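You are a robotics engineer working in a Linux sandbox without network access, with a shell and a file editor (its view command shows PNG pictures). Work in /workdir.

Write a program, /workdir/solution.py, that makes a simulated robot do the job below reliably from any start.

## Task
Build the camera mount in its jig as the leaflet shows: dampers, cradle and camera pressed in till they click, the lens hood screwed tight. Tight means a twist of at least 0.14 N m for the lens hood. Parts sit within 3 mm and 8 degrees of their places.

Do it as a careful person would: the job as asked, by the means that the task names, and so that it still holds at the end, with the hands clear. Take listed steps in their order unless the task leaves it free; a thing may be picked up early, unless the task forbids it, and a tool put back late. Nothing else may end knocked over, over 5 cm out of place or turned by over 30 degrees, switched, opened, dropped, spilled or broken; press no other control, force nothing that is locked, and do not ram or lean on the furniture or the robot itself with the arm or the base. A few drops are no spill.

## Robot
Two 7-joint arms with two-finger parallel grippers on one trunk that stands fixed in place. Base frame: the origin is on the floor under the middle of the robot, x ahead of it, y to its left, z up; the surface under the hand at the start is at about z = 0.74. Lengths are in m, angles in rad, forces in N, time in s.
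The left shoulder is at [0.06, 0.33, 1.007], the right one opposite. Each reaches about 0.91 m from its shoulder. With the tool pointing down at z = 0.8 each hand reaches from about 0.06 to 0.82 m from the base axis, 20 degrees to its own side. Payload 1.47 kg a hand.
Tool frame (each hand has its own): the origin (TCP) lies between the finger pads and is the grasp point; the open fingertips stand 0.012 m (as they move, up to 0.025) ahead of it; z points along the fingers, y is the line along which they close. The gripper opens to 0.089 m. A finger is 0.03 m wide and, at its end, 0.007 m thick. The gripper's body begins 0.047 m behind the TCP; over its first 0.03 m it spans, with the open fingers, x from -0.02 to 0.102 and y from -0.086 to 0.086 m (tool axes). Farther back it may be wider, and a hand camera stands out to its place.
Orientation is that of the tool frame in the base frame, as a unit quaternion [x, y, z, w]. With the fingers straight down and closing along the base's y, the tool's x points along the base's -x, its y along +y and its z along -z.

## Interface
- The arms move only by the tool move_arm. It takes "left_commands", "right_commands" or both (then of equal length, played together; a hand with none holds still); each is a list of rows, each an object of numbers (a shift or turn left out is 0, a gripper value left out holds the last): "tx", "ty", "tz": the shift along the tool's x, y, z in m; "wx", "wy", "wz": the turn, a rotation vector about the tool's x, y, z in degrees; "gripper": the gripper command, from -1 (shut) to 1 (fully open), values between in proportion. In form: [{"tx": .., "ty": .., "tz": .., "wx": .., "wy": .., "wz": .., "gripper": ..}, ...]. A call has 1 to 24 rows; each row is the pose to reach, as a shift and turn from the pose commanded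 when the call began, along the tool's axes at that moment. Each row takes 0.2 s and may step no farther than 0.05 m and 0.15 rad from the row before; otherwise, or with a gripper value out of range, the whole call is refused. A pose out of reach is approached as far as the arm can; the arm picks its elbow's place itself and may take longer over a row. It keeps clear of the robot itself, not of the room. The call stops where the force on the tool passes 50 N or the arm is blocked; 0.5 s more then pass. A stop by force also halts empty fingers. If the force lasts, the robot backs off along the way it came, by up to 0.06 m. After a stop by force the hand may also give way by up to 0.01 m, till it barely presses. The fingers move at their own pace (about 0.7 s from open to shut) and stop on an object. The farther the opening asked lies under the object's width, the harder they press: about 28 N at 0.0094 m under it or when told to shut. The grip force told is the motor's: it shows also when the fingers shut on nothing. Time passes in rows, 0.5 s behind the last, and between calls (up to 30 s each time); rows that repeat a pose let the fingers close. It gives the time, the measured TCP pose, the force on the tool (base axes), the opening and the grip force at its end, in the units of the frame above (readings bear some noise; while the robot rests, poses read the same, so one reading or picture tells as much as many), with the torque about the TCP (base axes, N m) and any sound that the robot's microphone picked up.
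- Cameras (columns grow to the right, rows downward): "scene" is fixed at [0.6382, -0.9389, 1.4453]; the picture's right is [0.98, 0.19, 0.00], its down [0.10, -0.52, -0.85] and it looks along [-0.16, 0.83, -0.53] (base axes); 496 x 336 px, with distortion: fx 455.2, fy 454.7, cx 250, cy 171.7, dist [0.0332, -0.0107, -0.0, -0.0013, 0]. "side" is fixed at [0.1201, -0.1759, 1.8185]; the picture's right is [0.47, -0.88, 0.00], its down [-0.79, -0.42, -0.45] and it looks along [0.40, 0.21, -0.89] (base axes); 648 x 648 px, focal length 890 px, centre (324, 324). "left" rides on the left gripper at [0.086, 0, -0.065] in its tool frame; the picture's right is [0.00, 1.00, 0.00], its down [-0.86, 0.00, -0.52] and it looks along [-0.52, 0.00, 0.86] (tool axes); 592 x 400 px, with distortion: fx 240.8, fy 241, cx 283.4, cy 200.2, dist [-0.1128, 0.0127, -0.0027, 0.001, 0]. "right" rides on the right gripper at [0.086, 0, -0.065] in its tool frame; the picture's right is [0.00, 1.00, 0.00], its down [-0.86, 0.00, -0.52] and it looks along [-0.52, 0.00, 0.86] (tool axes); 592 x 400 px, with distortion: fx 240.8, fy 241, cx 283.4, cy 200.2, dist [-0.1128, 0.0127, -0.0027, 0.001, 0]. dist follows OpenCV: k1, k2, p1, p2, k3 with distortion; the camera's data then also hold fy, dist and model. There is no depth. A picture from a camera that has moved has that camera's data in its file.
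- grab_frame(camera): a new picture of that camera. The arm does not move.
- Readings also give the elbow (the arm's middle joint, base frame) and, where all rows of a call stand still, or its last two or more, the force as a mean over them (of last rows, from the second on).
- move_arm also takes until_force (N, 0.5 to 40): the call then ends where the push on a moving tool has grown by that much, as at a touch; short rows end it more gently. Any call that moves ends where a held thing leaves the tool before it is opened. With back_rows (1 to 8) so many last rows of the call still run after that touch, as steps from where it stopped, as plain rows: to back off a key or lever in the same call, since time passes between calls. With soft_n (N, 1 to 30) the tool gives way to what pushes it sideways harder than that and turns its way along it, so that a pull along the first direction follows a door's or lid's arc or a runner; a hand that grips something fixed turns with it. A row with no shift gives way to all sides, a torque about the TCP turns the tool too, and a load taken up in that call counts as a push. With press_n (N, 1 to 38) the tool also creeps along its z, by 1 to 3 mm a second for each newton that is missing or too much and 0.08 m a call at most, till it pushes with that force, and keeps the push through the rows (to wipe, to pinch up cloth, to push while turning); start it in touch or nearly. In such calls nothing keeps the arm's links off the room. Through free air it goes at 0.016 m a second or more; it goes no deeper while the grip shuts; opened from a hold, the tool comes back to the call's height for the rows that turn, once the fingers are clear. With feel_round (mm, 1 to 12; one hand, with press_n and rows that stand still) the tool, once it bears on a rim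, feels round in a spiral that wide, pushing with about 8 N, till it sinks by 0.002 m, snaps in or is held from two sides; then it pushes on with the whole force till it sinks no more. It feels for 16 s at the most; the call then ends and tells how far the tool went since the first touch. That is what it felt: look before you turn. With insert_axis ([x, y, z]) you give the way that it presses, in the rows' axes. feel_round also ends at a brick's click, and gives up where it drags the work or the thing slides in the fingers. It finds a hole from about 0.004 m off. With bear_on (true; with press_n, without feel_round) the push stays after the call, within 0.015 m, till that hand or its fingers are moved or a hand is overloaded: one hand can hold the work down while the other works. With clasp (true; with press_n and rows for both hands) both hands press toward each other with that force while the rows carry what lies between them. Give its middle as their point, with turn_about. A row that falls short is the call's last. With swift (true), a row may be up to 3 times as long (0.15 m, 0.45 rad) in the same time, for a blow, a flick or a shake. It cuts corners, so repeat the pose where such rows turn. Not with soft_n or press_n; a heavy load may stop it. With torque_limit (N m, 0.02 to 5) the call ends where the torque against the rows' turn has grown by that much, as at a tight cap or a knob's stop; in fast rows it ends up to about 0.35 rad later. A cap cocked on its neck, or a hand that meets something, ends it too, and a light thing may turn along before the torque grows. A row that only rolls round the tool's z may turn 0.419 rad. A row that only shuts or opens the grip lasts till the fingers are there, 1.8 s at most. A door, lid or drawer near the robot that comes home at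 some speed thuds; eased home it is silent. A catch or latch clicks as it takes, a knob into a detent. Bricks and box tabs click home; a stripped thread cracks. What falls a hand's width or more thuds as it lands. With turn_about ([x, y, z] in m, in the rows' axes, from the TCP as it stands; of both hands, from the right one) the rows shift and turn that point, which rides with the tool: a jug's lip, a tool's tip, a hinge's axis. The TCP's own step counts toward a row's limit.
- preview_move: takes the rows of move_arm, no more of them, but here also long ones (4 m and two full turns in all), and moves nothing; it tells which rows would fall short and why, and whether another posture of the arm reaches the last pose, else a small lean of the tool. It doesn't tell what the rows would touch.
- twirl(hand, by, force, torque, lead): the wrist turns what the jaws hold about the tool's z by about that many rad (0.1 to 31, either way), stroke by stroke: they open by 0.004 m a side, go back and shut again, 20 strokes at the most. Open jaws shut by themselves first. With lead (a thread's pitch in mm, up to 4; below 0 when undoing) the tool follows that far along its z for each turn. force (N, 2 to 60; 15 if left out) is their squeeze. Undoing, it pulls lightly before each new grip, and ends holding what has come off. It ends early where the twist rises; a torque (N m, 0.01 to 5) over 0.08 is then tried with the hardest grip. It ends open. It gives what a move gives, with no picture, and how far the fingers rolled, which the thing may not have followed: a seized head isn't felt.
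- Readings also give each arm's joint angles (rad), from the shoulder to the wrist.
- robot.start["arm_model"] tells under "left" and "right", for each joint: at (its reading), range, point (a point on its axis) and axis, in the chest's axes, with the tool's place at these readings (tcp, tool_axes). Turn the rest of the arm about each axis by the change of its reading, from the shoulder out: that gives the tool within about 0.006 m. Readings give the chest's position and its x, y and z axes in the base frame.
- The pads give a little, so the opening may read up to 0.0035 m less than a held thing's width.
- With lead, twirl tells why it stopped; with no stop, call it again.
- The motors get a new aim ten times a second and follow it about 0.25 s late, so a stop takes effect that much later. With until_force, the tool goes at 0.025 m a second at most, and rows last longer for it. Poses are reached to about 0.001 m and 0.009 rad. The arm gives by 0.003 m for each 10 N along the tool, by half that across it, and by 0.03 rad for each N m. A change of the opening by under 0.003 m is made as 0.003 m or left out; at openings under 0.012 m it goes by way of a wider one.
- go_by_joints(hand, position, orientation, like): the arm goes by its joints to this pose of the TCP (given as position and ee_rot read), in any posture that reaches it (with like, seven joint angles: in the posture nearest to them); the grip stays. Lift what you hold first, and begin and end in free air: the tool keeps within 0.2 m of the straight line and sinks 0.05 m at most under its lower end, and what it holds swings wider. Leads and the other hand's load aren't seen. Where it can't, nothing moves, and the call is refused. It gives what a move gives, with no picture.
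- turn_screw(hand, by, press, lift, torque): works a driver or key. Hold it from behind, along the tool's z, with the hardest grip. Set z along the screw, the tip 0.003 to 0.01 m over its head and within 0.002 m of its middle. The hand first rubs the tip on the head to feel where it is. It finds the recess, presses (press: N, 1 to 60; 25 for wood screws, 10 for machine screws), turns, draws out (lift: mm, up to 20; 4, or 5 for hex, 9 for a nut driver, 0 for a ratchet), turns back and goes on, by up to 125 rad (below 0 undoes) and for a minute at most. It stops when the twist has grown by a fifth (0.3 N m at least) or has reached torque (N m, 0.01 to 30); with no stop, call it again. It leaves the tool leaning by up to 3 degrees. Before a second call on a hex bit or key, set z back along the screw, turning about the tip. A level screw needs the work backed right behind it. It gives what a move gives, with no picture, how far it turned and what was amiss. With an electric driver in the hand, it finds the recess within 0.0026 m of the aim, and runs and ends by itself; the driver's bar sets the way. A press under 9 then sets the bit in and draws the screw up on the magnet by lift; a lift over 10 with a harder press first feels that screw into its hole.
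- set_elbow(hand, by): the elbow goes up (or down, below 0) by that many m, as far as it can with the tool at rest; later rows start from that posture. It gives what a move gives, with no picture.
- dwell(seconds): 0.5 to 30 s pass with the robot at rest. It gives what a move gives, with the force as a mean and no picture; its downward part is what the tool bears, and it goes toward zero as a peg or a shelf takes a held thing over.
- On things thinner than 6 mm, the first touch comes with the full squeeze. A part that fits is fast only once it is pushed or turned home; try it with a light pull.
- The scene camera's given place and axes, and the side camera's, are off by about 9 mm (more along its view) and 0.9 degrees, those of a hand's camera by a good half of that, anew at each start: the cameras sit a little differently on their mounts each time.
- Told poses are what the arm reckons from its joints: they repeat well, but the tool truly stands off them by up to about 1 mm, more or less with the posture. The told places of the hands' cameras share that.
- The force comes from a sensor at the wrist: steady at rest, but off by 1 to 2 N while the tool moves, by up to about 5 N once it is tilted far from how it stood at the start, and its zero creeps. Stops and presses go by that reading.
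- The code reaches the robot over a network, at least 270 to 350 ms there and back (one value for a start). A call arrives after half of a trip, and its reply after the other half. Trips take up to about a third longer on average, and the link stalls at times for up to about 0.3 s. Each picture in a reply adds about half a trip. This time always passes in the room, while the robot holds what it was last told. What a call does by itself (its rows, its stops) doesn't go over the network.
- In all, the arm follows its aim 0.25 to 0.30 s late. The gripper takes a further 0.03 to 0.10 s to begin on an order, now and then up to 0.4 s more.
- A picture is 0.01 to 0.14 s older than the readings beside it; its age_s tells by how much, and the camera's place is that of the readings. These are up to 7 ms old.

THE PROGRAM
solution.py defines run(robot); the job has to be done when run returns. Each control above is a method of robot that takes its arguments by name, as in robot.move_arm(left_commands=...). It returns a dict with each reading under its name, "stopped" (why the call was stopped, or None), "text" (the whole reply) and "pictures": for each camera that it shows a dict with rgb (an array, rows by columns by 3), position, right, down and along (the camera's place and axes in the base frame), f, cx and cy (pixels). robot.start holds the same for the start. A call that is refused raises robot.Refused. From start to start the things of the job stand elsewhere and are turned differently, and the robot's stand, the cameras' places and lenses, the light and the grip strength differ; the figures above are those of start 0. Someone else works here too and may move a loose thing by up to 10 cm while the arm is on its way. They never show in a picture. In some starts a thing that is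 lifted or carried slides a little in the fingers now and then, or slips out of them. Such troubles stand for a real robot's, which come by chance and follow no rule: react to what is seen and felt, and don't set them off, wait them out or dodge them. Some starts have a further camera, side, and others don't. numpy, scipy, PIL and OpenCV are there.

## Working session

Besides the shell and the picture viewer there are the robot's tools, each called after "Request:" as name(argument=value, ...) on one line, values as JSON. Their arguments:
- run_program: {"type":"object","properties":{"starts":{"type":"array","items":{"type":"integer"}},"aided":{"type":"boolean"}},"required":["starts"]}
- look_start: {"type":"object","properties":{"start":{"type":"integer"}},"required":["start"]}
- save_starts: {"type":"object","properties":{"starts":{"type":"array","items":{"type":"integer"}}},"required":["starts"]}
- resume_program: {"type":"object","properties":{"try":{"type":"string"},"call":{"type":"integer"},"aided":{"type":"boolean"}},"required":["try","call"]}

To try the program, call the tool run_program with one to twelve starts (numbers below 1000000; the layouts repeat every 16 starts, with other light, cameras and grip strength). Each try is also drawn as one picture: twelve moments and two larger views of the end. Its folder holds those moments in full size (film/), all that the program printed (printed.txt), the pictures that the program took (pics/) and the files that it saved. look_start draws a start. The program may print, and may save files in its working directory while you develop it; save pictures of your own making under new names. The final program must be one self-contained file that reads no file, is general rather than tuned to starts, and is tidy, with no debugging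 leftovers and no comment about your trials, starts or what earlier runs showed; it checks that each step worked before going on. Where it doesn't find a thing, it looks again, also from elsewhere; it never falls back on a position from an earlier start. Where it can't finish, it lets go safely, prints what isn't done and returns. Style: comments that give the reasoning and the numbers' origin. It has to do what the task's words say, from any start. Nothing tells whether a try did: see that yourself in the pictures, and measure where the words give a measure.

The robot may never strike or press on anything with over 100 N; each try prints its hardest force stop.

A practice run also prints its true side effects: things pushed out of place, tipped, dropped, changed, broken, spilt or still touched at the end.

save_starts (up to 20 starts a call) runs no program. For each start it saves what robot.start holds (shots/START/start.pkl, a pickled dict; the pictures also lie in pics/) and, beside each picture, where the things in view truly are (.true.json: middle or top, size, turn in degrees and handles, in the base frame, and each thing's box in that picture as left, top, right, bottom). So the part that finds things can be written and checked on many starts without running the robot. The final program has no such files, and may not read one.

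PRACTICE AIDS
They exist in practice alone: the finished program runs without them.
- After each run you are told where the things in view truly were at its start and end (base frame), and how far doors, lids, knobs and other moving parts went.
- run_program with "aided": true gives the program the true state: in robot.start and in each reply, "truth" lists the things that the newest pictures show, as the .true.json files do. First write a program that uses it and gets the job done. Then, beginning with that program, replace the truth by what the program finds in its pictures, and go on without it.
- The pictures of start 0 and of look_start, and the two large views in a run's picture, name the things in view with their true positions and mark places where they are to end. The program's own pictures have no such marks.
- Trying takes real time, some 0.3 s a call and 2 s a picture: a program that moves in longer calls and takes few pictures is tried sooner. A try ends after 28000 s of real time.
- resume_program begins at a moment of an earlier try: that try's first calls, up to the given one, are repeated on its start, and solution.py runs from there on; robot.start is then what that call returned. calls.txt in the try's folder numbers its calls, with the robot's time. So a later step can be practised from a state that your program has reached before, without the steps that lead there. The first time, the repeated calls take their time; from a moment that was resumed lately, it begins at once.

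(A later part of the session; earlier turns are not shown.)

```bash
cd /workdir; cat dev/p2_view.py dev/p3_table.py
```

```text
# ---------------------------------------------------------------- pictures

def disc(radius):
    return cv2.getStructuringElement(cv2.MORPH_ELLIPSE, (2 * int(radius) + 1,) * 2)


class View:
    """A hand camera's picture, with its geometry and its colours told apart."""

    def __init__(self, picture, arm, tool):
        self.arm, self.tool, self.gap = arm, tool, arm.gap
        self.focal, self.centre = np.array([picture["f"], picture["fy"]]), np.array([picture["cx"], picture["cy"]])
        self.dist = np.array(picture["dist"], float)
        self.size = np.array(picture["rgb"].shape[1::-1])
        self.maps = self.colour_maps(picture["rgb"].astype(np.float32))
        self.fingers = moved(self.tool, fingers(self.gap, 0.7))
        self.hand = self.mask(moved(self.tool, fingers(self.gap, 4)))
        self.hand[350:] = True          # the palm

    def colour_maps(self, rgb):
        """Maps that are near 0 on the table and near 1 on what they are named for.

        Colours are taken relative to the table's, which takes out exposure and colour cast.
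        In ln(red / blue) the camera's body then reads 0.07, paper 0.11, the fixtures 0.17.
        """
        smooth = cv2.GaussianBlur(rgb, (0, 0), 1.0)
        above_fingers = smooth[:240:3, ::3].reshape(-1, 3) + 1
        if self.arm.table_colour is not None:
            ratio = above_fingers / self.arm.table_colour
            alike = (np.ptp(np.log(ratio), axis=1) < 0.05) & (ratio[:, 1] > 0.6)
            above_fingers = above_fingers[alike] if alike.mean() > 0.1 else self.arm.table_colour[None]
        self.arm.table_colour = np.median(above_fingers, axis=0)
        r, g, b = np.moveaxis(rgb / self.arm.table_colour, 2, 0)
        warmth = np.log((smooth[..., 0] / self.arm.table_colour[0] + 0.03)
                        / (smooth[..., 2] / self.arm.table_colour[2] + 0.03))
        light = (r + g + b) / 3
        return {"blue": np.maximum(b - r, 0) / 0.68, "red": np.maximum(np.minimum(r - b, r + 2 * b - 3 * g), 0),
                "orange": np.maximum(np.minimum(r - b, 3 * (g - b)) - 0.1, 0), "dark": (1 - light) / 0.7,
                "light": light, "warmth": warmth, "pale": np.minimum(np.abs(warmth), 0.1) / 0.1}

    @property
    def camera(self):
        return self.tool @ self.arm.mount

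    @property
    def eye(self):
        return self.camera[:3, 3]

    def pinhole(self, points):
        P = apply(inv(self.camera), points)
        return P[..., :2] / np.maximum(P[..., 2:], 1e-3)

    def project(self, points):
        """Pixels of points; those beyond the lens's field land far outside the picture."""
        x, y = np.moveaxis(self.pinhole(points), -1, 0)
        k1, k2, p1, p2, k3 = self.dist
        r = np.minimum(x * x + y * y, 5)
        scale = 1 + r * (k1 + r * (k2 + r * k3))
        return self.centre + self.focal * np.stack([x * scale + 2 * p1 * x * y + p2 * (r + 2 * x * x),
                                                    y * scale + 2 * p2 * x * y + p1 * (r + 2 * y * y)], -1)

    def rays(self, pixels):
        """Unit directions of sight, in the base frame."""
        pixels = np.asarray(pixels, float)
        flat = cv2.undistortPointsIter(((pixels - self.centre) / self.focal).reshape(-1, 1, 2), np.eye(3), self.dist,
                                       None, None, (cv2.TERM_CRITERIA_COUNT, 25, 0)).reshape(-1, 2)
        return unit(np.c_[flat, np.ones(len(flat))] @ self.camera[:3, :3].T).reshape(pixels.shape[:-1] + (3,))

    def inside(self, pixels, margin=3):
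        return ((pixels > margin) & (pixels < self.size - 1 - margin)).all(-1)

    @staticmethod
    def sample(image, pixels, order=1):
        return ndimage.map_coordinates(image, [pixels[..., 1], pixels[..., 0]], order=order, mode="nearest")

    def hulls(self, pieces):
        """For each convex piece, the corners that bound it in this view, in order, and their pinhole coordinates.

        What lies behind the camera, or less than 20 mm before it, is cut off.
        """
        for piece in pieces:
            depth = apply(inv(self.camera), piece)[:, 2:] - 0.02
            front = depth[:, 0] > 0
            if front.any():
                a, b = piece[front][:, None], depth[front][:, None]
                cuts = a + (piece[~front] - a) * b / (b - depth[~front])
                piece = np.vstack([piece[front], cuts.reshape(-1, 3)])
                flat = self.pinhole(piece)
                order = cv2.convexHull(flat.astype(np.float32), returnPoints=False)[:, 0]
                yield piece[order], flat[order]

    def covers(self, pieces, points, margin=0.0):
        """Which points lie, in the picture, within any of the pieces or `margin` pixels round them."""
        flat, covered = self.pinhole(points), np.zeros(np.shape(points)[:-1], bool)
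        for _, corners in self.hulls(pieces):
            outward = unit(np.roll(corners, -1, 0) - corners) @ [[0, -1], [1, 0]]
            covered |= (flat @ outward.T - (corners * outward).sum(1)).max(-1) < margin / self.focal[0]
        return covered

    def mask(self, pieces, margin=0):
        """The pixels that the pieces fill, and `margin` more round them."""
        filled = np.zeros(self.size[::-1], np.uint8)
        for corners, _ in self.hulls(pieces):
            # Straight edges are bent by the lens, so each is drawn in eight parts.
            rim = np.linspace(corners, np.roll(corners, -1, 0), 8, endpoint=False, axis=1).reshape(-1, 3)
            cv2.fillPoly(filled, [np.clip(np.round(self.project(rim)), -3e4, 3e4).astype(np.int32)], 1)
        return cv2.dilate(filled, disc(margin)) > 0

    def pixel(self, level):
        """The size in mm of a pixel on that level."""
        return (self.eye[2] - level) / self.focal[0] / MM

    def tallest(self, level):
        """For each pixel, how tall (mm) a thing of its colour can be.

        Those are the fixtures, the hood, a damper or the cradle, and the camera.  The blur drops
        thin fringes of mixed colour and narrow shadows, which would pass for the camera's grey and black.
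        """
        warmth, light, tall = self.maps["warmth"], self.maps["light"], np.zeros(self.size[::-1], np.float32)
        grey = ((warmth > 0.045) & (warmth < 0.125)) | ((light < 0.46) & (np.abs(warmth) < 0.35))
        for height, blur, mask in ((14, 1, warmth > 0.06), (19, 0.3, self.maps["orange"] > 0.3),
                                   (41, 0.3, (self.maps["red"] > 0.3) | (self.maps["blue"] > 0.35)),
                                   (53, 3.5 / self.pixel(level), grey)):
            mask = (cv2.GaussianBlur(mask.astype(np.float32), (0, 0), blur) > 0.6).astype(np.uint8)
            tall[cv2.morphologyEx(mask, cv2.MORPH_CLOSE, disc(2.5 * blur)) > 0] = height
        return tall

    def outline(self, pieces, hiding=()):
        """Points every 2 pixels along a solid's outline, with their pixels and outward normals there."""
        points, tangents = [np.empty((0, 3))], [np.empty((0, 3))]
        for i, (corners, flat) in enumerate(self.hulls(pieces)):
            steps = np.roll(corners, -1, 0) - corners
            lengths = np.minimum(np.linalg.norm(np.roll(flat, -1, 0) - flat, axis=1) * self.focal[0], 2000)
            along = np.interp(np.arange(1, lengths.sum(), 2), np.r_[0, np.cumsum(lengths)], np.arange(len(flat) + 1))
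            side = along.astype(int)
            spots = corners[side] + steps[side] * (along - side)[:, None]
            free = ~self.covers(pieces[:i] + pieces[i + 1:], spots, 0.5) & ~self.covers(hiding, spots, 2)
            points.append(spots[free])
            tangents.append(unit(steps[side][free]))
        points, tangents = np.vstack(points), np.vstack(tangents)
        seen = self.inside(self.project(points))
        points, pixels = points[seen], self.project(points[seen])
        return points, pixels, unit(self.project(points + 0.1 * MM * tangents[seen]) - pixels) @ [[0, -1], [1, 0]]

    def edges(self, name, pixels, normals, reach):
        """How far along each normal the map falls most steeply, and that slope (per pixel)."""
        t = np.arange(-reach - 2, reach + 2.1, 0.5)
        profile = self.sample(self.maps[name], pixels[:, None] + t[:, None] * normals[:, None])
        slope = -2 * ndimage.gaussian_filter1d(profile, 1.5, axis=1, order=1)
        best = 4 + (slope * np.exp(-0.3 * (t / reach) ** 2))[:, 4:-4].argmax(1)
        a, b, c = (slope[np.arange(len(best)), best + k] for k in (-1, 0, 1))
        return t[best] + 0.5 * np.clip((a - c) / np.minimum(2 * (a - 2 * b + c), -1e-9), -1, 1), b


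def fit(layers, views, T, spread, axes=np.eye(3), reach=8, calibrate=False):
    """Move a model from the pose T till its outlines lie on the edges in the pictures.

    Each layer is (map's name, pieces, pieces that hide them).  `spread` is how far off T may
    be: three shifts (mm) and three turns (degrees) about `axes`; edges are sought `reach`
    pixels far.  With `calibrate`, the camera's place on the hand is fitted too, helped by
    the fingertips' outlines.  Returns the pose and the share of the outline that lies
    within a pixel of an edge.
    """
    arm, mount = views[0].arm, views[0].arm.mount
    # After the pose: the blur's pull on all edges (pixels), the mount, the fingers' play (pixels).
    sigma = np.r_[np.multiply(spread[:3], MM), np.radians(spread[3:]), 0.2, [6 * MM] * 3, [0.01] * 3, 2.0]
    x = np.zeros(14 if calibrate else 7)

    def placed(x):
        change = x * sigma[:len(x)]
        if calibrate:
            arm.mount = mount @ pose(change[7:10], rot(change[10:13]))
        return pose(T[:3, 3] + axes @ change[:3], rot(axes @ change[3:6]) @ T[:3, :3])

    def misses(x):
        P, result = placed(x), []
        for view, on_model, points, found, normals in marks:
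            pixels = view.project(apply(P, points) if on_model else points)
            if not on_model:
                pixels[:, 0] += np.sign(pixels[:, 0] - view.centre[0]) * x[13] * sigma[13]
            result.append(((pixels - found) * normals).sum(1) + x[6] * sigma[6])
        return np.concatenate(result)

    for span in (reach, reach * 0.7, reach * 0.4 + 1, 2.5, 2):
        P, marks, total = placed(x), [], 0
        for view in views:
            outlines = [(True, name, moved(P, pieces), moved(P, hiding) + view.fingers)
                        for name, pieces, hiding in layers]
            if calibrate and span <= 6:
                hand = moved(view.tool @ pose([0, 0, -1.4 * MM]), fingers(view.gap + 1.3 * MM))
                outlines.append((False, "dark", hand[:2], hand[2:]))
            for on_model, name, pieces, hiding in outlines:
                points, pixels, normals = view.outline(pieces, hiding)
                offset, slope = view.edges(name, pixels, normals, span)
                found, clear = pixels + offset[:, None] * normals, slope > 0.04
                points = apply(inv(P), points) if on_model else points
                marks.append((view, on_model, points[clear], found[clear], normals[clear]))
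                total += len(points)
        for _ in range(3):
            r = misses(x)
            if len(r) < 6:
                return placed(0 * x), 0.0
            J = np.array([(misses(x + 1e-3 * step) - r) / 1e-3 for step in np.eye(len(x))]).T
            # Neighbouring points err alike: a view counts as 20 readings good to 0.3 pixels.
            weight = 20 * len(views) / len(r) / 0.3 ** 2 / (1 + (r / (0.5 * span)) ** 2) ** 2
            x = x - np.linalg.solve(J.T @ (J * weight[:, None]) + np.eye(len(x)), J.T @ (weight * r) + x)
    return placed(x), float((np.abs(misses(x)) < 1).sum() / total)


# ---------------------------------------------------------------- the table

CELL = 2 * MM
GRID = np.stack(np.meshgrid(np.arange(0.27, 1.13, CELL), np.arange(-0.56, 0.56, CELL), indexing="ij"), -1)


def cell_of(points):
    index = np.round((np.asarray(points)[..., :2] - GRID[0, 0]) / CELL).astype(int)
    return np.clip(index, 0, np.array(GRID.shape[:2]) - 1)


def paint(chart, piece, value):
    return cv2.fillConvexPoly(chart, cv2.convexHull(cell_of(piece)[:, ::-1].astype(np.int32)), value)


def charts(views, images, unseen, height, cells=GRID):
    """One image of each view laid on a level plane, masked where that view shows nothing of use."""
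    points, layers = np.dstack([cells, np.full(cells.shape[:2], height)]), []
    for view, image, blind in zip(views, images, unseen):
        pixels = view.project(points)
        layers.append(np.ma.array(view.sample(image, pixels, 0),
                                  mask=~view.inside(pixels) | view.sample(view.hand | blind, pixels, 0)))
    return np.ma.stack(layers)


def find_rectangle(views, name, height, hiding, inner, outer, yaws):
    """The pose at which a map is highest within `inner` against the rest of `outer`, and by how much.

    Both rectangles are given as (from x, to x, half y).
    """
    image = charts(views, [view.maps[name] for view in views], [view.mask(hiding, 4) for view in views], height)
    image = np.clip(image.mean(0).filled(0), 0, 1)
    n = int(np.hypot(np.abs(outer[:2]).max(), outer[2]) / CELL)
    offsets, best = np.moveaxis(np.mgrid[-n:n + 1, -n:n + 1], 0, -1) * CELL, (None, -1)
    for yaw in yaws:
        x, y = np.moveaxis(offsets @ about("z", yaw)[:2, :2], -1, 0)
        core, whole = ((x > a) & (x < b) & (np.abs(y) < half) for a, b, half in (inner, outer))
        rim = whole & ~core
        match = cv2.filter2D(image, -1, core / core.sum() - rim / rim.sum(), borderType=cv2.BORDER_CONSTANT)
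        if match.max() > best[1]:
            best = pose(np.r_[GRID.reshape(-1, 2)[match.argmax()], height], about("z", yaw)), match.max()
    return best


class Table:
    """How high things stand over the table, and what room that leaves a hand."""

    MARGINS = (2, 4, 6, 9, 12)          # mm

    def __init__(self):
        self.level = 0.74               # as the robot's sheet has it, till the plate is measured
        self.loose = np.zeros(GRID.shape[:2], np.float32)       # heights in mm, from pictures
        self.set_solids([])

    def set_solids(self, pieces):
        """Enter the things whose shape and place are known."""
        self.solid = np.zeros_like(self.loose)
        for piece in sorted(pieces, key=lambda piece: piece[:, 2].max()):
            paint(self.solid, piece, (piece[:, 2].max() - self.level) / MM)
        self.swell()

    def swell(self):
        self.heights = np.maximum(self.loose, self.solid)
        swollen = [cv2.dilate(self.heights, disc(margin * MM / CELL + 0.5)) for margin in self.MARGINS]
        self.swollen = [np.where(h > 0, self.level + (h + margin) * MM, 0) for h, margin in zip(swollen, self.MARGINS)]

    def note(self, views, known, centre=None, without=()):
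        """Carve the loose things' heights from views: a spot is taken if all see a thing there that may be so tall.

        One view can only clear a spot, and where the `known` solids hide it from all, it stays
        as it was.  `without` is the part to be picked; what it stands on ends under it.
        """
        window = np.s_[:, :] if centre is None else tuple(np.s_[max(i - 90, 0):i + 90] for i in cell_of(centre))
        unseen = [view.mask(known, 3) for view in views]
        images = [np.where(view.mask(without, 4), 99, view.tallest(self.level)) for view in views]
        old, new = self.loose[window], 0
        for height in (3, 13, 18, 26, 33, 40, 46, 52):
            tall = charts(views, images, unseen, self.level + height * MM, GRID[window])
            taken = ((tall.min(0) >= height) & (tall.min(0) < 99)).filled(True)
            new = np.where(taken & ((tall.count(0) > 1) | (old > height)), height + 1, new)
        self.loose[window] = ndimage.grey_opening(new, size=(2, 2))
        if without:
            corners = np.vstack(without)
            under = cv2.dilate(paint(np.zeros_like(self.loose), corners, 1), disc(1)) > 0
            self.loose[under] = np.minimum(self.loose[under], max(0, (corners[:, 2].min() - self.level) // MM))
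        self.swell()

    def room(self, points):
        """The margin in mm (12 at most) that points keep from all things; 0 if under 2, or if they touch the table."""
        if points[:, 2].min() < self.level + 1.2 * MM:
            return 0
        index, room = tuple(cell_of(points).T), 0
        for margin, tops in zip(self.MARGINS, self.swollen):
            if (points[:, 2] < tops[index]).any():
                break
            room = margin
        return room

    def free_spots(self, radius):
        """Places with no thing within that radius, 20 mm apart."""
        distance = ndimage.distance_transform_edt(self.heights == 0) * CELL
        return GRID[::10, ::10][distance[::10, ::10] > radius]
```

```bash
cd /workdir; cat dev/p4_parts.py; cat dev/p6_dbg.py
```

```text
# ---------------------------------------------------------------- the parts

@dataclass(eq=False)
class Grasp:
    tool: np.ndarray                    # the tool's pose in the part's frame
    gap: float                          # what the shut fingers read
    opening: float
    cost: float
    use: str                            # "fit": it can be fitted so; "pass": handed over; "shift": only moved


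def grasp(R, height, gap, slack, cost, use, across=0.0, depth=0.0):
    """A grasp with the part's axis at `height` lying `depth` behind the fingertips and `across` off their middle.

    R is the tool's orientation; the fingers open `slack` wider than the part.  All in mm.
    """
    on_pads = [across * MM, 0, fingertip(gap * MM) - depth * MM]
    return Grasp(pose(UP * height * MM - R @ on_pads, R), gap * MM, (gap + slack) * MM, cost, use)


def corner_drop(pitch):
    """How much lower (mm) than its middle the corner of a pitched fingertip, 30 mm wide, lies."""
    return 15 * abs(np.sin(np.radians(pitch)))


@dataclass(eq=False)
class Kind:
    name: str
    colour: str                         # the map in which it is sought
    area: tuple                         # least and most of that colour which it shows, mm2
    patch: float                        # height of that patch's middle in the part's frame, mm
    layers: list                        # for fit()
    solid: list
    turn: int                           # it is the same when turned about its z by this
    rests: list                         # orientations to try in a fit
    grasps: list
    sure: float                         # a fit with a smaller share of its outline on edges is not it
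    seats: list                         # its places in the plate's frame
    lead_in: float                      # how far over its seat it first meets its counterpart
    push: float                         # the most that it is pushed with: half again what it takes to click

    @property
    def turns(self):
        return [pose(rotation=about("z", yaw)) for yaw in range(0, 360, self.turn)]


def upright(step=180):
    return [about("z", yaw) for yaw in range(0, 180, step)]


def on_its_side(step):
    return [about("z", yaw) @ about("y", 90) for yaw in range(0, 360, step)]


# A standing damper is held by its upper stem with the fingertips 2 mm over the collar, which then
# takes the push.  A lying one is held by the ball, 9.5 mm off the pads' middle so that the stem
# stands free for the other hand; where that leaves no room, anyhow, to lay it in the open first.
DAMPER_GRASPS = (
    [grasp(attitude(0, pitch), COLLAR + 2 + 6.4 * np.tan(np.radians(abs(pitch))), 7, 17, abs(pitch) / 8, "fit")
     for pitch in (0, 10, -10, 20, -20, 30, -30)]
    + [grasp(attitude(0, side * 90 + tilt), BALL, 17.8, 12, cost, "pass" if across > 0 else "shift",
             side * across, depth)
       for side in (1, -1) for across in (9.5, 0, -9.5)
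       for tilt, depth, cost in ((0, 6, 0), (0, 3.5, 3), (12, 4, 3), (-12, 4, 3), (25, 4, 5), (-25, 4, 5))]
    + [grasp(attitude(0, 90) @ about("z", 90), 0, 39, 12, 6, "shift", across, 6) for across in (0, 9.5, -9.5)])
# The cradle is held across its pocket, the fingertips 2 mm over the flange.
CRADLE_GRASPS = [grasp(attitude(0, pitch), -1.5 + corner_drop(pitch), 45.1, 13, abs(pitch) / 4, "fit")
                 for pitch in (0, 8, -8, 16, -16)]
# The camera is held across its body, the fingertips 6 mm over where the cradle's walls will be.
CAMERA_GRASPS = [grasp(attitude(yaw, pitch), -10 + corner_drop(pitch), gap, 14, abs(pitch) / 6 + yaw / 90, "fit")
                 for yaw, gap in ((0, 40), (90, 58)) for pitch in (0, 10, -10, 20, -20, 30, -30, 38, -38)]
# The hood is held with the fingertips 3.5 mm over its foot.
HOOD_GRASPS = [grasp(attitude(0, pitch), -5.5 + corner_drop(pitch), 40.4, 14, abs(pitch) / 5, "fit")
               for pitch in (0, 12, -12, 22, -22, 32, -32)]


def seats(height, spots=((0, 0),)):
    return [pose(np.array([x, y, height]) * MM) for x, y in spots]


DAMPERS = Kind("damper", "blue", (130, 700), BALL, [("blue", DAMPER, [])], DAMPER, 15,
               upright() + on_its_side(30), DAMPER_GRASPS, 0.75,
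               seats(12, itertools.product((43, -43), (19, -19))), 8 * MM, 25)
CRADLES = Kind("cradle", "red", (2500, 9000), -3.5, [("red", CRADLE, [])], CRADLE, 180,
               upright(15), CRADLE_GRASPS, 0.7, seats(25.5), 13 * MM, 36)
CAMERAS = Kind("camera", "dark", (550, 2000), 18,
               [("dark", LENS, []), ("dark", BARREL, NOSE), ("pale", BODY, BARREL + NOSE),
                ("light", BODY_TOP, BARREL + NOSE)], BODY + BARREL + NOSE, 180,
               upright(15), CAMERA_GRASPS, 0.5, seats(48), 10 * MM, 35)
HOODS = Kind("lens hood", "orange", (300, 2000), 0, [("orange", HOOD, [])], HOOD, 15,
             upright() + on_its_side(30)[:6], HOOD_GRASPS, 0.6, seats(81), 2 * MM, 3)
KINDS = (DAMPERS, CRADLES, CAMERAS, HOODS)      # in the leaflet's order


def patches(kind, view, level, known):
    """Lines of sight to the patches of a kind's colour and size that show whole and are no known thing."""
    mask = (view.maps[kind.colour] > (0.72 if kind is CAMERAS else 0.4)).astype(np.uint8)
    if kind is CAMERAS:                 # bridge the bright ring round the lens; drop holes and the plate's rim
        mask[np.abs(view.maps["warmth"]) > 0.35] = 0
        pixel = view.pixel(level + 30 * MM)
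        mask = cv2.morphologyEx(mask, cv2.MORPH_CLOSE, disc(2.5 / pixel + 1))
        mask = cv2.morphologyEx(mask, cv2.MORPH_OPEN, disc(8 / pixel))
    count, labels, stats, _ = cv2.connectedComponentsWithStats(mask)
    cut = set(labels[view.hand]) | set(labels[[0, -1]].ravel()) | set(labels[:, [0, -1]].ravel())
    rays = []
    for label in set(np.flatnonzero(stats[:, cv2.CC_STAT_AREA] > 15)) - cut - {0}:
        rim = cv2.convexHull(np.argwhere(labels == label)[:, ::-1].astype(np.int32))[:, 0]
        sight = view.rays(rim)
        if len(rim) < 3 or sight[:, 2].max() > -0.2:
            continue
        moments = cv2.moments(((level + 20 * MM - view.eye[2]) * sight[:, :2] / sight[:, 2:] / MM).astype(np.float32))
        if not moments["m00"]:
            continue
        ray = unit(np.array([moments["m10"] / moments["m00"] * MM, moments["m01"] / moments["m00"] * MM,
                             level + 20 * MM - view.eye[2]]))
        area = moments["m00"] * -ray[2]
        if kind.area[0] < area < kind.area[1] * 1.6 and not view.covers(known, view.eye + ray * 0.1):
            rays.append(ray)
    return rays


def sightings(kind, views, level, known):
    """The points in which lines of sight to a kind's patches meet, those that most views agree on first."""
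    lines = [(view.eye, ray) for view in views for ray in patches(kind, view, level, known)]
    tolerance = (3 + np.sqrt(kind.area[0]) / 5) * MM
    found = []
    while len(lines) > 1:
        eyes, rays = (np.array(column) for column in zip(*lines))
        across = np.eye(3) - rays[:, :, None] * rays[:, None]
        options = []
        for i, j in itertools.combinations(range(len(lines)), 2):
            if angle(rays[i], rays[j]) > 10 and np.linalg.norm(eyes[i] - eyes[j]) > 0.02:
                point = np.linalg.solve(across[i] + across[j], across[i] @ eyes[i] + across[j] @ eyes[j])
                agree = np.linalg.norm(np.einsum("nij,nj->ni", across, point - eyes), axis=1) < tolerance
                if agree[i] and agree[j] and -0.01 < point[2] - level < 0.13:
                    options.append((agree.sum() - (point[2] - level), agree))    # of equals, the lower one
        if not options:
            break
        agree = max(options, key=lambda option: option[0])[1]
        found.append(np.linalg.solve(across[agree].sum(0), np.einsum("nij,nj->i", across[agree], eyes[agree])))
        lines = [line for line, used in zip(lines, agree) if not used]
    return found


def lowest(kind, P):
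    return min(apply(P, piece)[:, 2].min() for piece in kind.solid)


def measure(kind, views, point, level):
    """The pose of the part whose patch lies at `point`, or None if it has not the part's shape."""
    best, score = None, 0
    for R in kind.rests:
        P, share = fit(kind.layers, views, pose(point - R[:, 2] * kind.patch * MM, R), (6, 6, 5, 6, 6, 15),
                       reach=14 if kind is CRADLES else 8)
        if share > score:
            best, score = P, share
        if score > 0.95:
            break
    if score < kind.sure:
        return None
    # What is within a few degrees of level is taken as level, and then as on the table if within 3 mm of it.
    tilt, slack = angle(best[:3, 2], UP), 3 if kind is CRADLES else 9
    if abs(wrap(tilt, 90)) < slack:
        axis = UP if tilt < 45 else unit(best[:3, 2] * [1, 1, 0])
        best = pose(best[:3, 3], swing(best[:3, 2], axis) @ best[:3, :3])
        if tilt > 45 and kind.turn < 180:
            best[:3, :3] = np.array([-UP, np.cross(UP, axis), axis]).T
        gap = lowest(kind, best) - level
        best = shifted(best, -UP * gap) if abs(gap) < 3 * MM else best
        best = fit(kind.layers, views, best, (3, 3, 0.01 if abs(gap) < 3 * MM else 3, 0.01, 0.01, 3), reach=4)[0]
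    return best


# ================================================================ DEV ONLY: logging by wrapping
import pickle, sys, time, traceback
np.set_printoptions(suppress=True, precision=1, linewidth=200)
_L = dict(views=[], truth=[], job=None, f=open("trace.txt", "w"), n=0, t=0)
def _w(*a): print(f"[{_L['n']:4d} {_L['t']:6.1f}]", *a, file=_L['f'], flush=True)
_TN = {"damper": "rubber damper", "cradle": "camera cradle", "camera": "mapping camera", "lens hood": "lens hood", "plate": "hanger plate"}
def _err(name, P):
    T = [t for t in _L['truth'] or [] if t['name'] == _TN[name]]
    s = f"{name} at {np.round(P[:3,3]*1e3,1)} tilt {angle(P[:3,2],UP):.1f}"
    if not T: return s
    t = min(T, key=lambda t: np.linalg.norm(np.array(t['centre']) - P[:3, 3]))
    e = (P[:3, 3] - t['centre'] - (UP * .002 if name == 'plate' else 0)) * 1e3
    y = wrap(np.degrees(np.arctan2(P[1, 0], P[0, 0])) - t['yaw'], 180)
    return s + f" ERR {e} truetilt {t['tilt']}" + (f" yaw {y:.1f}" if name in ('cradle', 'camera', 'plate') else '')
def _wrap(cls, name, after=None, before=None):
    old = getattr(cls, name)
    def new(self, *a, **k):
        if before: before(self, *a, **k)
        r = old(self, *a, **k)
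        if after: after(self, r, *a, **k)
        return r
    setattr(cls, name, new)
def _called(self, r, control, **k):
    _L['n'] += 1; _L['t'] = self.reply['time_s']
    who = '<'.join(f.name for f in traceback.extract_stack()[-3::-1] if f.name not in ('new', 'rows', 'run', '<module>', '_run', 'advance', 'attempt', '_run_code', '_run_module_as_main'))[:46]
    ex = {k: v for k, v in self.reply.items() if k in ('heard', 'fingers rolled', 'strokes') or 'short' in k}
    _w(f"   . {self.name[0]} {who} p{np.round(self.tool[:3,3]*1e3,1)} F{self.force} Tz{self.read('torque')[2]} g{self.gap*1e3:.1f} q3 {self.joints[2]:.2f} q7 {self.joints[6]:.2f}", ex or '', ('STOP ' + r[:110]) if r else '')
_wrap(Arm, 'call', _called)
def _look(self):
    r = self.robot.grab_frame(camera=self.name); _L['n'] += 1
    pic = r["pictures"][self.name]; _L['truth'] = r.get('truth')
    tag = '<'.join(f.name for f in traceback.extract_stack()[-2::-1] if f.name not in ('new', 'run', '<module>', '_run', 'advance', 'attempt', '_run_code', '_run_module_as_main'))[:60]
    tool = camera_pose(pic) @ inv(self.told_mount); p = dict(pic); p['rgb'] = cv2.imencode('.png', pic['rgb'])[1]
    _L['views'].append(dict(tag=tag, cam=self.name, pic=p, tool=tool, gap=self.gap, truth=_L['truth'], mount=self.mount, plate=_L['job'].plate,
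                            load=self.load and (self.load.kind.name, self.load.place)))
    _w(f"   view {len(_L['views'])-1} {tag}")
    return View(pic, self, tool)
Arm.look = _look
_fit = fit
def fit(layers, views, T, *a, **k):
    P, share = _fit(layers, views, T, *a, **k)
    who = traceback.extract_stack()[-2].name
    if who != 'measure':
        name = next((kd.name for kd in KINDS if kd.layers[0][1] is layers[0][1]), 'plate')
        _w(f"  fit {who} share {share:.2f} moved {(P[:3,3]-T[:3,3])*1e3} turn {np.degrees(rotvec(P[:3,:3]@T[:3,:3].T))}", _err(name, P) if who != 'get_bearings' else P[:3, 3] * 1e3)
    return P, share
def _h(h): return h and f"{h.arm.name} {h.kind.name} grasp {h.kind.grasps.index(h.grasp)} {h.grasp.use} cost {h.cost:.1f} roll {h.arm.roll(h.tool):.0f} lean {angle(h.tool[:3,2],-UP):.0f}"
_wrap(Bench, 'find', lambda s, P, kind: _w('FOUND', _err(kind.name, P)))
_wrap(Bench, 'take_stock', lambda s, r, v: _w('STOCK level', round(s.table.level * 1e3, 1), {k.name: [np.round(p * 1e3).tolist() for p in l] for k, l in s.leads.items()}))
_wrap(Job, 'pick', before=lambda s, h: _w('PICK', _h(h)))
_wrap(Job, 'set_down', before=lambda s, h: _w('SETDOWN', _h(h), h.place[:3, 3] * 1e3))
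_wrap(Job, 'hand_over', before=lambda s, a: _w('HANDOVER'))
_wrap(Job, 'insert', before=lambda s, a: _w('INSERT'))
_wrap(Job, 'screw', before=lambda s: _w('SCREW'))
def _depth(s, arm):
    P = arm.tool @ arm.load.place
    return min(((P[:3, 3] - (s.plate @ seat)[:3, 3]) * 1e3 for seat in arm.load.kind.seats), key=np.linalg.norm)
_wrap(Job, 'press', lambda s, r, arm, *u: _w('PRESSED', arm.load.kind.name, r[0], round(r[1]*1e3,1), _depth(s, arm)), lambda s, arm, *u: _w('CONTACT', arm.load.kind.name, _depth(s, arm)))
_print = print
def print(*a, **k):
    if 'file' not in k: _w('>>>', *a, (traceback.format_exc()[-700:] if len(a) > 1 and not isinstance(a[1], Setback) else '')); a = (f"[{_L['n']}]",) + tuple(str(x)[:150] for x in a)
    _print(*a, **k)
_wrap(Bench, '__init__', lambda s, r, robot: _L.update(job=s))
_run = run
def run(robot):
    t = time.process_time()
    try: _run(robot)
    except Exception: print(traceback.format_exc()[-900:].replace('\n', ' | ')[-150:]); _w(traceback.format_exc())
    finally:
        j = _L['job']
        pickle.dump(dict(log=_L['views'], things=[], plate=j.plate, leaflet=j.leaflet, level=j.table.level, loose=j.table.loose.astype(np.uint8)), open('log.pkl', 'wb'))
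        print(f"sim {_L['t']:.0f} s, cpu {time.process_time()-t:.0f} s, {len(_L['views'])} views")
```

```bash
cd /workdir; sed -n 1,290p dev/p5_job.py
```

```text
# ---------------------------------------------------------------- getting about

CLEAR = 62 * MM                         # over the table; the tallest loose thing, the camera, has 52 mm


@dataclass(eq=False)
class Hold:
    """An arm's grasp on a part at `place`: in the base frame while planning, in the tool frame once held."""
    arm: Arm
    kind: Kind
    grasp: Grasp
    place: np.ndarray
    cost: float = 0.0
    seat: np.ndarray = None

    @property
    def tool(self):
        return self.place @ self.grasp.tool


def cheapest(holds):
    return min(filter(None, holds), key=lambda hold: hold.cost, default=None)


def way_out(T):
    """The steepest direction in which the pads slide along a part's sides."""
    return unit(UP - T[:3, 1] * T[2, 1])


def flat_distance(a, b):
    return np.linalg.norm(a[:2] - b[:2])


class Bench:
    """The arms at the table: what is known to stand there, and how they get about and look."""

    def __init__(self, robot):
        self.arms = {name: Arm(robot, name) for name in SIDE}
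        self.refused = robot.Refused
        self.table = Table()
        self.leaflet = self.plate = None
        self.calibrated = False
        self.measured_by = None         # the arm in whose reckoning the plate's pose is; they differ by 1 mm
        self.fitted = []                # (kind, seat) of the parts that are in
        self.leads = None               # for each kind, where loose parts were seen; None if that is out of date
        self.screwed, self.tight = 0, False             # the lens hood's turn so far (rad), and its state
        self.setbacks = 0

    def built(self):
        """The fitted parts' pieces, in the plate's frame."""
        return [piece for kind, seat in self.fitted for piece in moved(seat, kind.solid)]

    def known(self):
        return moved(self.leaflet, LEAFLET) + moved(self.plate, JIG + self.built())

    def update_table(self, leaflet_error=4):
        self.table.set_solids(moved(self.leaflet, leaflet_steps(leaflet_error)) + moved(self.plate, JIG + self.built()))

    # -- travel

    def body(self, arm):
        """Points all over a hand and its load, in the tool frame."""
        points = hand_skin(round(arm.gap / MM))
        if arm.load:
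            points = np.vstack([points, apply(arm.load.place, skin(arm.load.kind.solid, 4 * MM))])
        return points

    def passable(self, arm, stops, body):
        """Whether straight legs between the stops stay in reach and keep as much room as the ends have.

        A hand that starts with no room at all has 25 mm of way in which to get some.
        """
        rooms = [self.table.room(apply(T, body)) for T in (stops[0], stops[-1])]
        needed, roll = np.clip(min(rooms), 2, 9), arm.joints[6]
        for A, B in zip(stops, stops[1:]):
            if np.allclose(A, B):
                continue
            q, turn = arm.posture(B), arm.turn_between(A, roll, B)
            n = 4 * int(1 + max(np.linalg.norm(B[:3, 3] - A[:3, 3]) / 0.06, abs(turn) / 30))
            path = [between(A, B, turn, i / n) for i in range(1, n)]
            if q is None or any(arm.posture(T) is None for T in path[3::4]) or any(
                    self.table.room(apply(T, body)) < needed for T in path
                    if rooms[0] or not near(T, stops[0], 0.025, 10)):
                return False
            roll = q[6]
        return True

    def travel(self, arm, goal):
        """Up, over and down to a pose; higher or nearer to the robot where the straight way isn't free."""
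        body = self.body(arm)

        def raised(T, height=CLEAR, back=0.0):
            rise = max(0, self.table.level + height - apply(T, body)[:, 2].min())
            return shifted(T, [-np.clip(T[0, 3] - 0.42, 0, back), 0, rise])

        start = arm.tool
        for height, back in itertools.product((CLEAR, 0.09, 0.13, 0.18, 0.3), (0, 0.05, 0.12, 0.25)):
            stops = [raised(start), raised(start, height, back), raised(goal, height, back), raised(goal)]
            if self.passable(arm, stops, body):
                break
        else:
            raise Setback(f"the {arm.name} hand has no free way")
        for last, stop in zip([start] + stops, stops + [goal]):
            if not np.allclose(last, stop, atol=0.3 * MM):
                arm.line(stop)

    def park(self, arm):
        """Out to its own side, high over the table, with the elbow up again."""
        if not arm.parked:
            goal = pose((0.42, arm.side * 0.66, 1.08), attitude(180 + arm.side * 40))
            # By its joints the tool may stray 0.2 m, so first it has to be well off the leaflet and the table.
            if arm.tool[2, 3] < self.table.level + 0.2 or arm.tool[0, 3] > 0.55:
                self.travel(arm, goal)
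            arm.by_joints(goal)
            arm.parked = True

    def use(self, arm):
        self.park(self.arms[OTHER[arm.name]])
        return arm

    # -- looking

    def can_look(self, arm, T, target):
        points = apply(T, np.vstack([self.body(arm), hand_skin(round(FULL_GAP / MM))]))
        sight = np.linspace(target, (T @ arm.mount)[:3, 3], 30)[6:]
        return (points[:, 2].min() > self.table.level + CLEAR - 5 * MM and self.table.room(points) >= 12
                and self.table.room(sight) > 0 and arm.posture(T) is not None)

    def look_from(self, arm, poses):
        views = []
        for T in poses:
            self.travel(self.use(arm), T)
            if arm.gap < 0.08:
                arm.grip(FULL_GAP)                      # open fingers hide the least
            views.append(arm.look())
        return views

    def peek(self, target, arms=None, again=0):
        """Two close pictures of a spot, 0.12 m apart and as steep as can be; other ones after each setback."""
        turns = np.roll((0, -30, 30, -60, 60), -self.setbacks - again).tolist() + [-90, 90, -130, 130]
        for arm in arms or sorted(self.arms.values(), key=lambda arm: flat_distance(arm.shoulder, target)):
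            for (pitch, distance, above), turn in itertools.product(
                    ((12, 0.18, 12), (25, 0.18, 12), (35, 0.18, 16), (15, 0.23, 12), (40, 0.24, 20)), turns):
                yaw = 180 + arm.bearing(pose(target)) + turn
                poses = [arm.viewpoint(target, yaw, pitch, distance, above, aside) for aside in (-0.06, 0.06)]
                if all(self.can_look(arm, T, target) for T in poses):
                    return self.look_from(arm, poses)
        return []

    def survey(self):
        """Three pictures with each hand from 0.43 m up, well over the leaflet; other ones after each setback."""
        views, shift = [], wrap(self.setbacks, 3) * 0.04
        for arm in self.arms.values():
            views += self.look_from(arm, [arm.viewpoint(np.array([x + shift / 2, arm.side * y + shift, 0.74]),
                                                        180 + 300 * shift, pitch, 0.43, 0)
                                          for x, y, pitch in ((0.55, 0.3, 30), (0.42, 0.18, 20), (0.58, 0.06, 34))])
        return views

    def sighted(self, kind, views):
        """Where views show loose parts of a kind: on the table and not within the jig or what is built."""
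        floor = np.where(self.table.solid > 0, self.table.solid + 2.5, 12 if kind is CAMERAS else -6) * MM
        return [point for point in sightings(kind, views, self.table.level, moved(self.leaflet, LEAFLET))
                if (GRID[0, 0] < point[:2]).all() and (point[:2] < GRID[-1, -1]).all()
                and point[2] > self.table.level + floor[tuple(cell_of(point))]]

    def take_stock(self, views):
        self.leads = {kind: self.sighted(kind, views) for kind in KINDS}
        self.table.note(views[:6], self.known())

    def calibrate(self, arm, plate):
        """Fit the camera's place on the hand to five pictures from all round the plate; returns its pose too."""
        target, poses = plate[:3, 3], []
        for turn, first in ((-125, (0, 0.22, 18)), (-70, (20, 0.18, 7)), (0, (30, 0.2, 7)),
                            (60, (-5, 0.2, 12)), (125, (15, 0.19, 2))):
            options = (arm.viewpoint(target, 180 + arm.bearing(plate) + arm.side * turn * share, *how)
                       for share in (1, 0.8, 0.6)
                       for how in (first, (-15, 0.2, 18), (10, 0.2, 7), (20, 0.2, 7), (30, 0.21, 7), (35, 0.23, 16)))
            poses += itertools.islice((T for T in options if self.can_look(arm, T, target)), 1)
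        views, share = self.look_from(arm, poses), 0
        for reach in (16, 6) if len(views) > 2 else ():
            plate, share = fit([("dark", PLATE, CLAMPS)], views, plate, (10, 10, 10, 0.01, 0.01, 5),
                               reach=reach, calibrate=True)
        if share < 0.6:
            arm.mount = arm.told_mount
            raise Setback(f"the {arm.name} camera could not be calibrated on the plate")
        return plate, views

    def get_bearings(self):
        """Find the leaflet and the plate, calibrate both cameras, and note where all else lies."""
        for arm in self.arms.values():
            self.park(arm)
        views = self.survey()
        leaflet, match = find_rectangle(views, "pale", self.table.level, [], (0, 0.04, 0.21), (-0.02, 0.04, 0.235),
                                        range(-45, 46, 3))
        self.leaflet = fit([("pale", LEAFLET, [])], views, leaflet, (15, 15, 0.01, 0.01, 0.01, 4), reach=12)[0]
        self.plate, plate_match = find_rectangle(views, "dark", self.table.level + PLATE_HEIGHT,
                                                 moved(self.leaflet, LEAFLET), (-0.061, 0.061, 0.039),
                                                 (-0.069, 0.069, 0.047), range(0, 180, 5))
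        if min(match, plate_match) < 0.35:              # a true match reads 0.6 or more
            raise Setback("the leaflet or the plate was not found")
        self.update_table(leaflet_error=18)             # till the cameras are calibrated
        heights = []
        for arm in reversed(self.arms.values()):
            self.plate, close = self.calibrate(arm, self.plate)
            heights.append(self.plate[2, 3])
            views += close
        self.table.level = np.mean(heights) - PLATE_HEIGHT
        self.leaflet[2, 3] = self.table.level
        self.leaflet = fit([("pale", LEAFLET, [])], views[:6], self.leaflet, (15, 15, 0.01, 0.01, 0.01, 4), reach=8)[0]
        self.update_table()
        self.take_stock(views)
        self.calibrated, self.measured_by = True, arm

    def find(self, kind):
        """The pose of a loose part of that kind, with the things round it entered in the table."""
        leads, followed = self.leads[kind], 0
        while leads:
            lead = leads.pop(0)
            views = self.peek(lead)
            if not views:
                continue
            points = sorted(self.sighted(kind, views), key=lambda point: flat_distance(point, lead))
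            for point in [point for point in points[:1] if flat_distance(point, lead) < 0.03] + [lead]:
                P = measure(kind, views, point, self.table.level)
                if P is not None and not any(np.linalg.norm(P[:3, 3] - (self.plate @ seat)[:3, 3]) < 0.01
                                             for _, seat in self.fitted):
                    self.table.note(views, self.known(), P[:3, 3], moved(P, kind.solid))
                    leads.append(P[:3, 3])              # at the back: after a setback, another comes first
                    return P
            if followed < 3:                            # it may have been moved
                leads[:0] = [point for point in points if flat_distance(point, lead) >= 0.03
                             and all(flat_distance(point, other) > 0.02 for other in leads)][:1]
                followed += 1
        self.leads = None
        raise Setback(f"no loose {kind.name} was where it had been seen")

    def remeasure(self, views, spread):
        """Fit the plate's pose anew to what the next part has to meet; it has 1 mm of play in the jig."""
        top = self.fitted[-1][0] if self.fitted else DAMPERS
        layers = [(name, moved(seat, pieces), moved(seat, hiding))
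                  for kind, seat in self.fitted if kind is top and len(self.fitted) >= len(DAMPERS.seats)
                  for name, pieces, hiding in kind.layers]
        if top is DAMPERS:
            layers.append(("dark", PLATE, CLAMPS + self.built()))
        plate, share = fit(layers, views, self.plate, (spread, spread, spread / 3, 0.01, 0.01, spread), reach=5)
        if share > 0.35:
            self.plate, self.measured_by = plate, views[0].arm
            self.update_table()
        return share > 0.35

    def in_seat(self, kind, seat, views):
        S = self.plate @ seat
        P, share = fit(kind.layers, views, S, (2, 2, 2, 3, 3, 3), reach=5)
        return (share > 0.6 * kind.sure and angle(P[:3, 2], UP) < 7
                and np.linalg.norm((P - S)[:3, 3] / [3.5, 3.5, 6]) < MM)       # heights are seen less well

    def inspect(self, arm):
        """See that the parts of the kind fitted last are in their seats, and measure the assembly anew."""
        doubted = [(kind, seat) for kind, seat in self.fitted if kind is self.fitted[-1][0]]
        target = self.plate[:3, 3] + UP * max([seat[2, 3] / 2 for _, seat in doubted], default=0)
        for again in range(3):
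            views = self.peek(target, [arm], again)
            if not views:
                raise Setback("there is no view of the jig")
            doubted = [(kind, seat) for kind, seat in doubted if not self.in_seat(kind, seat, views)]
            if not doubted and self.remeasure(views, 1.5):
                return
        for kind, seat in doubted:
            self.fitted = [part for part in self.fitted if part[1] is not seat]
            self.leads[kind].insert(0, apply(self.plate, seat[:3, 3]))
            self.screwed, self.tight = 0, False
        self.update_table()
        raise Setback(f"the {doubted[0][0].name} is not in its seat" if doubted else "the assembly can't be measured")


# ---------------------------------------------------------------- the job

class Job(Bench):
    """Choosing grasps, and handling the parts."""

    # -- planning

    def open_seats(self, kind):
        return [seat for seat in kind.seats if not any(seat is taken for _, taken in self.fitted)]

    def hold(self, arm, kind, grasp, P):
        """The easiest of the ways, alike for the part, in which an arm can have a grasp on it at P."""
        hand, options = hand_skin(round(grasp.opening / MM)), []
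```

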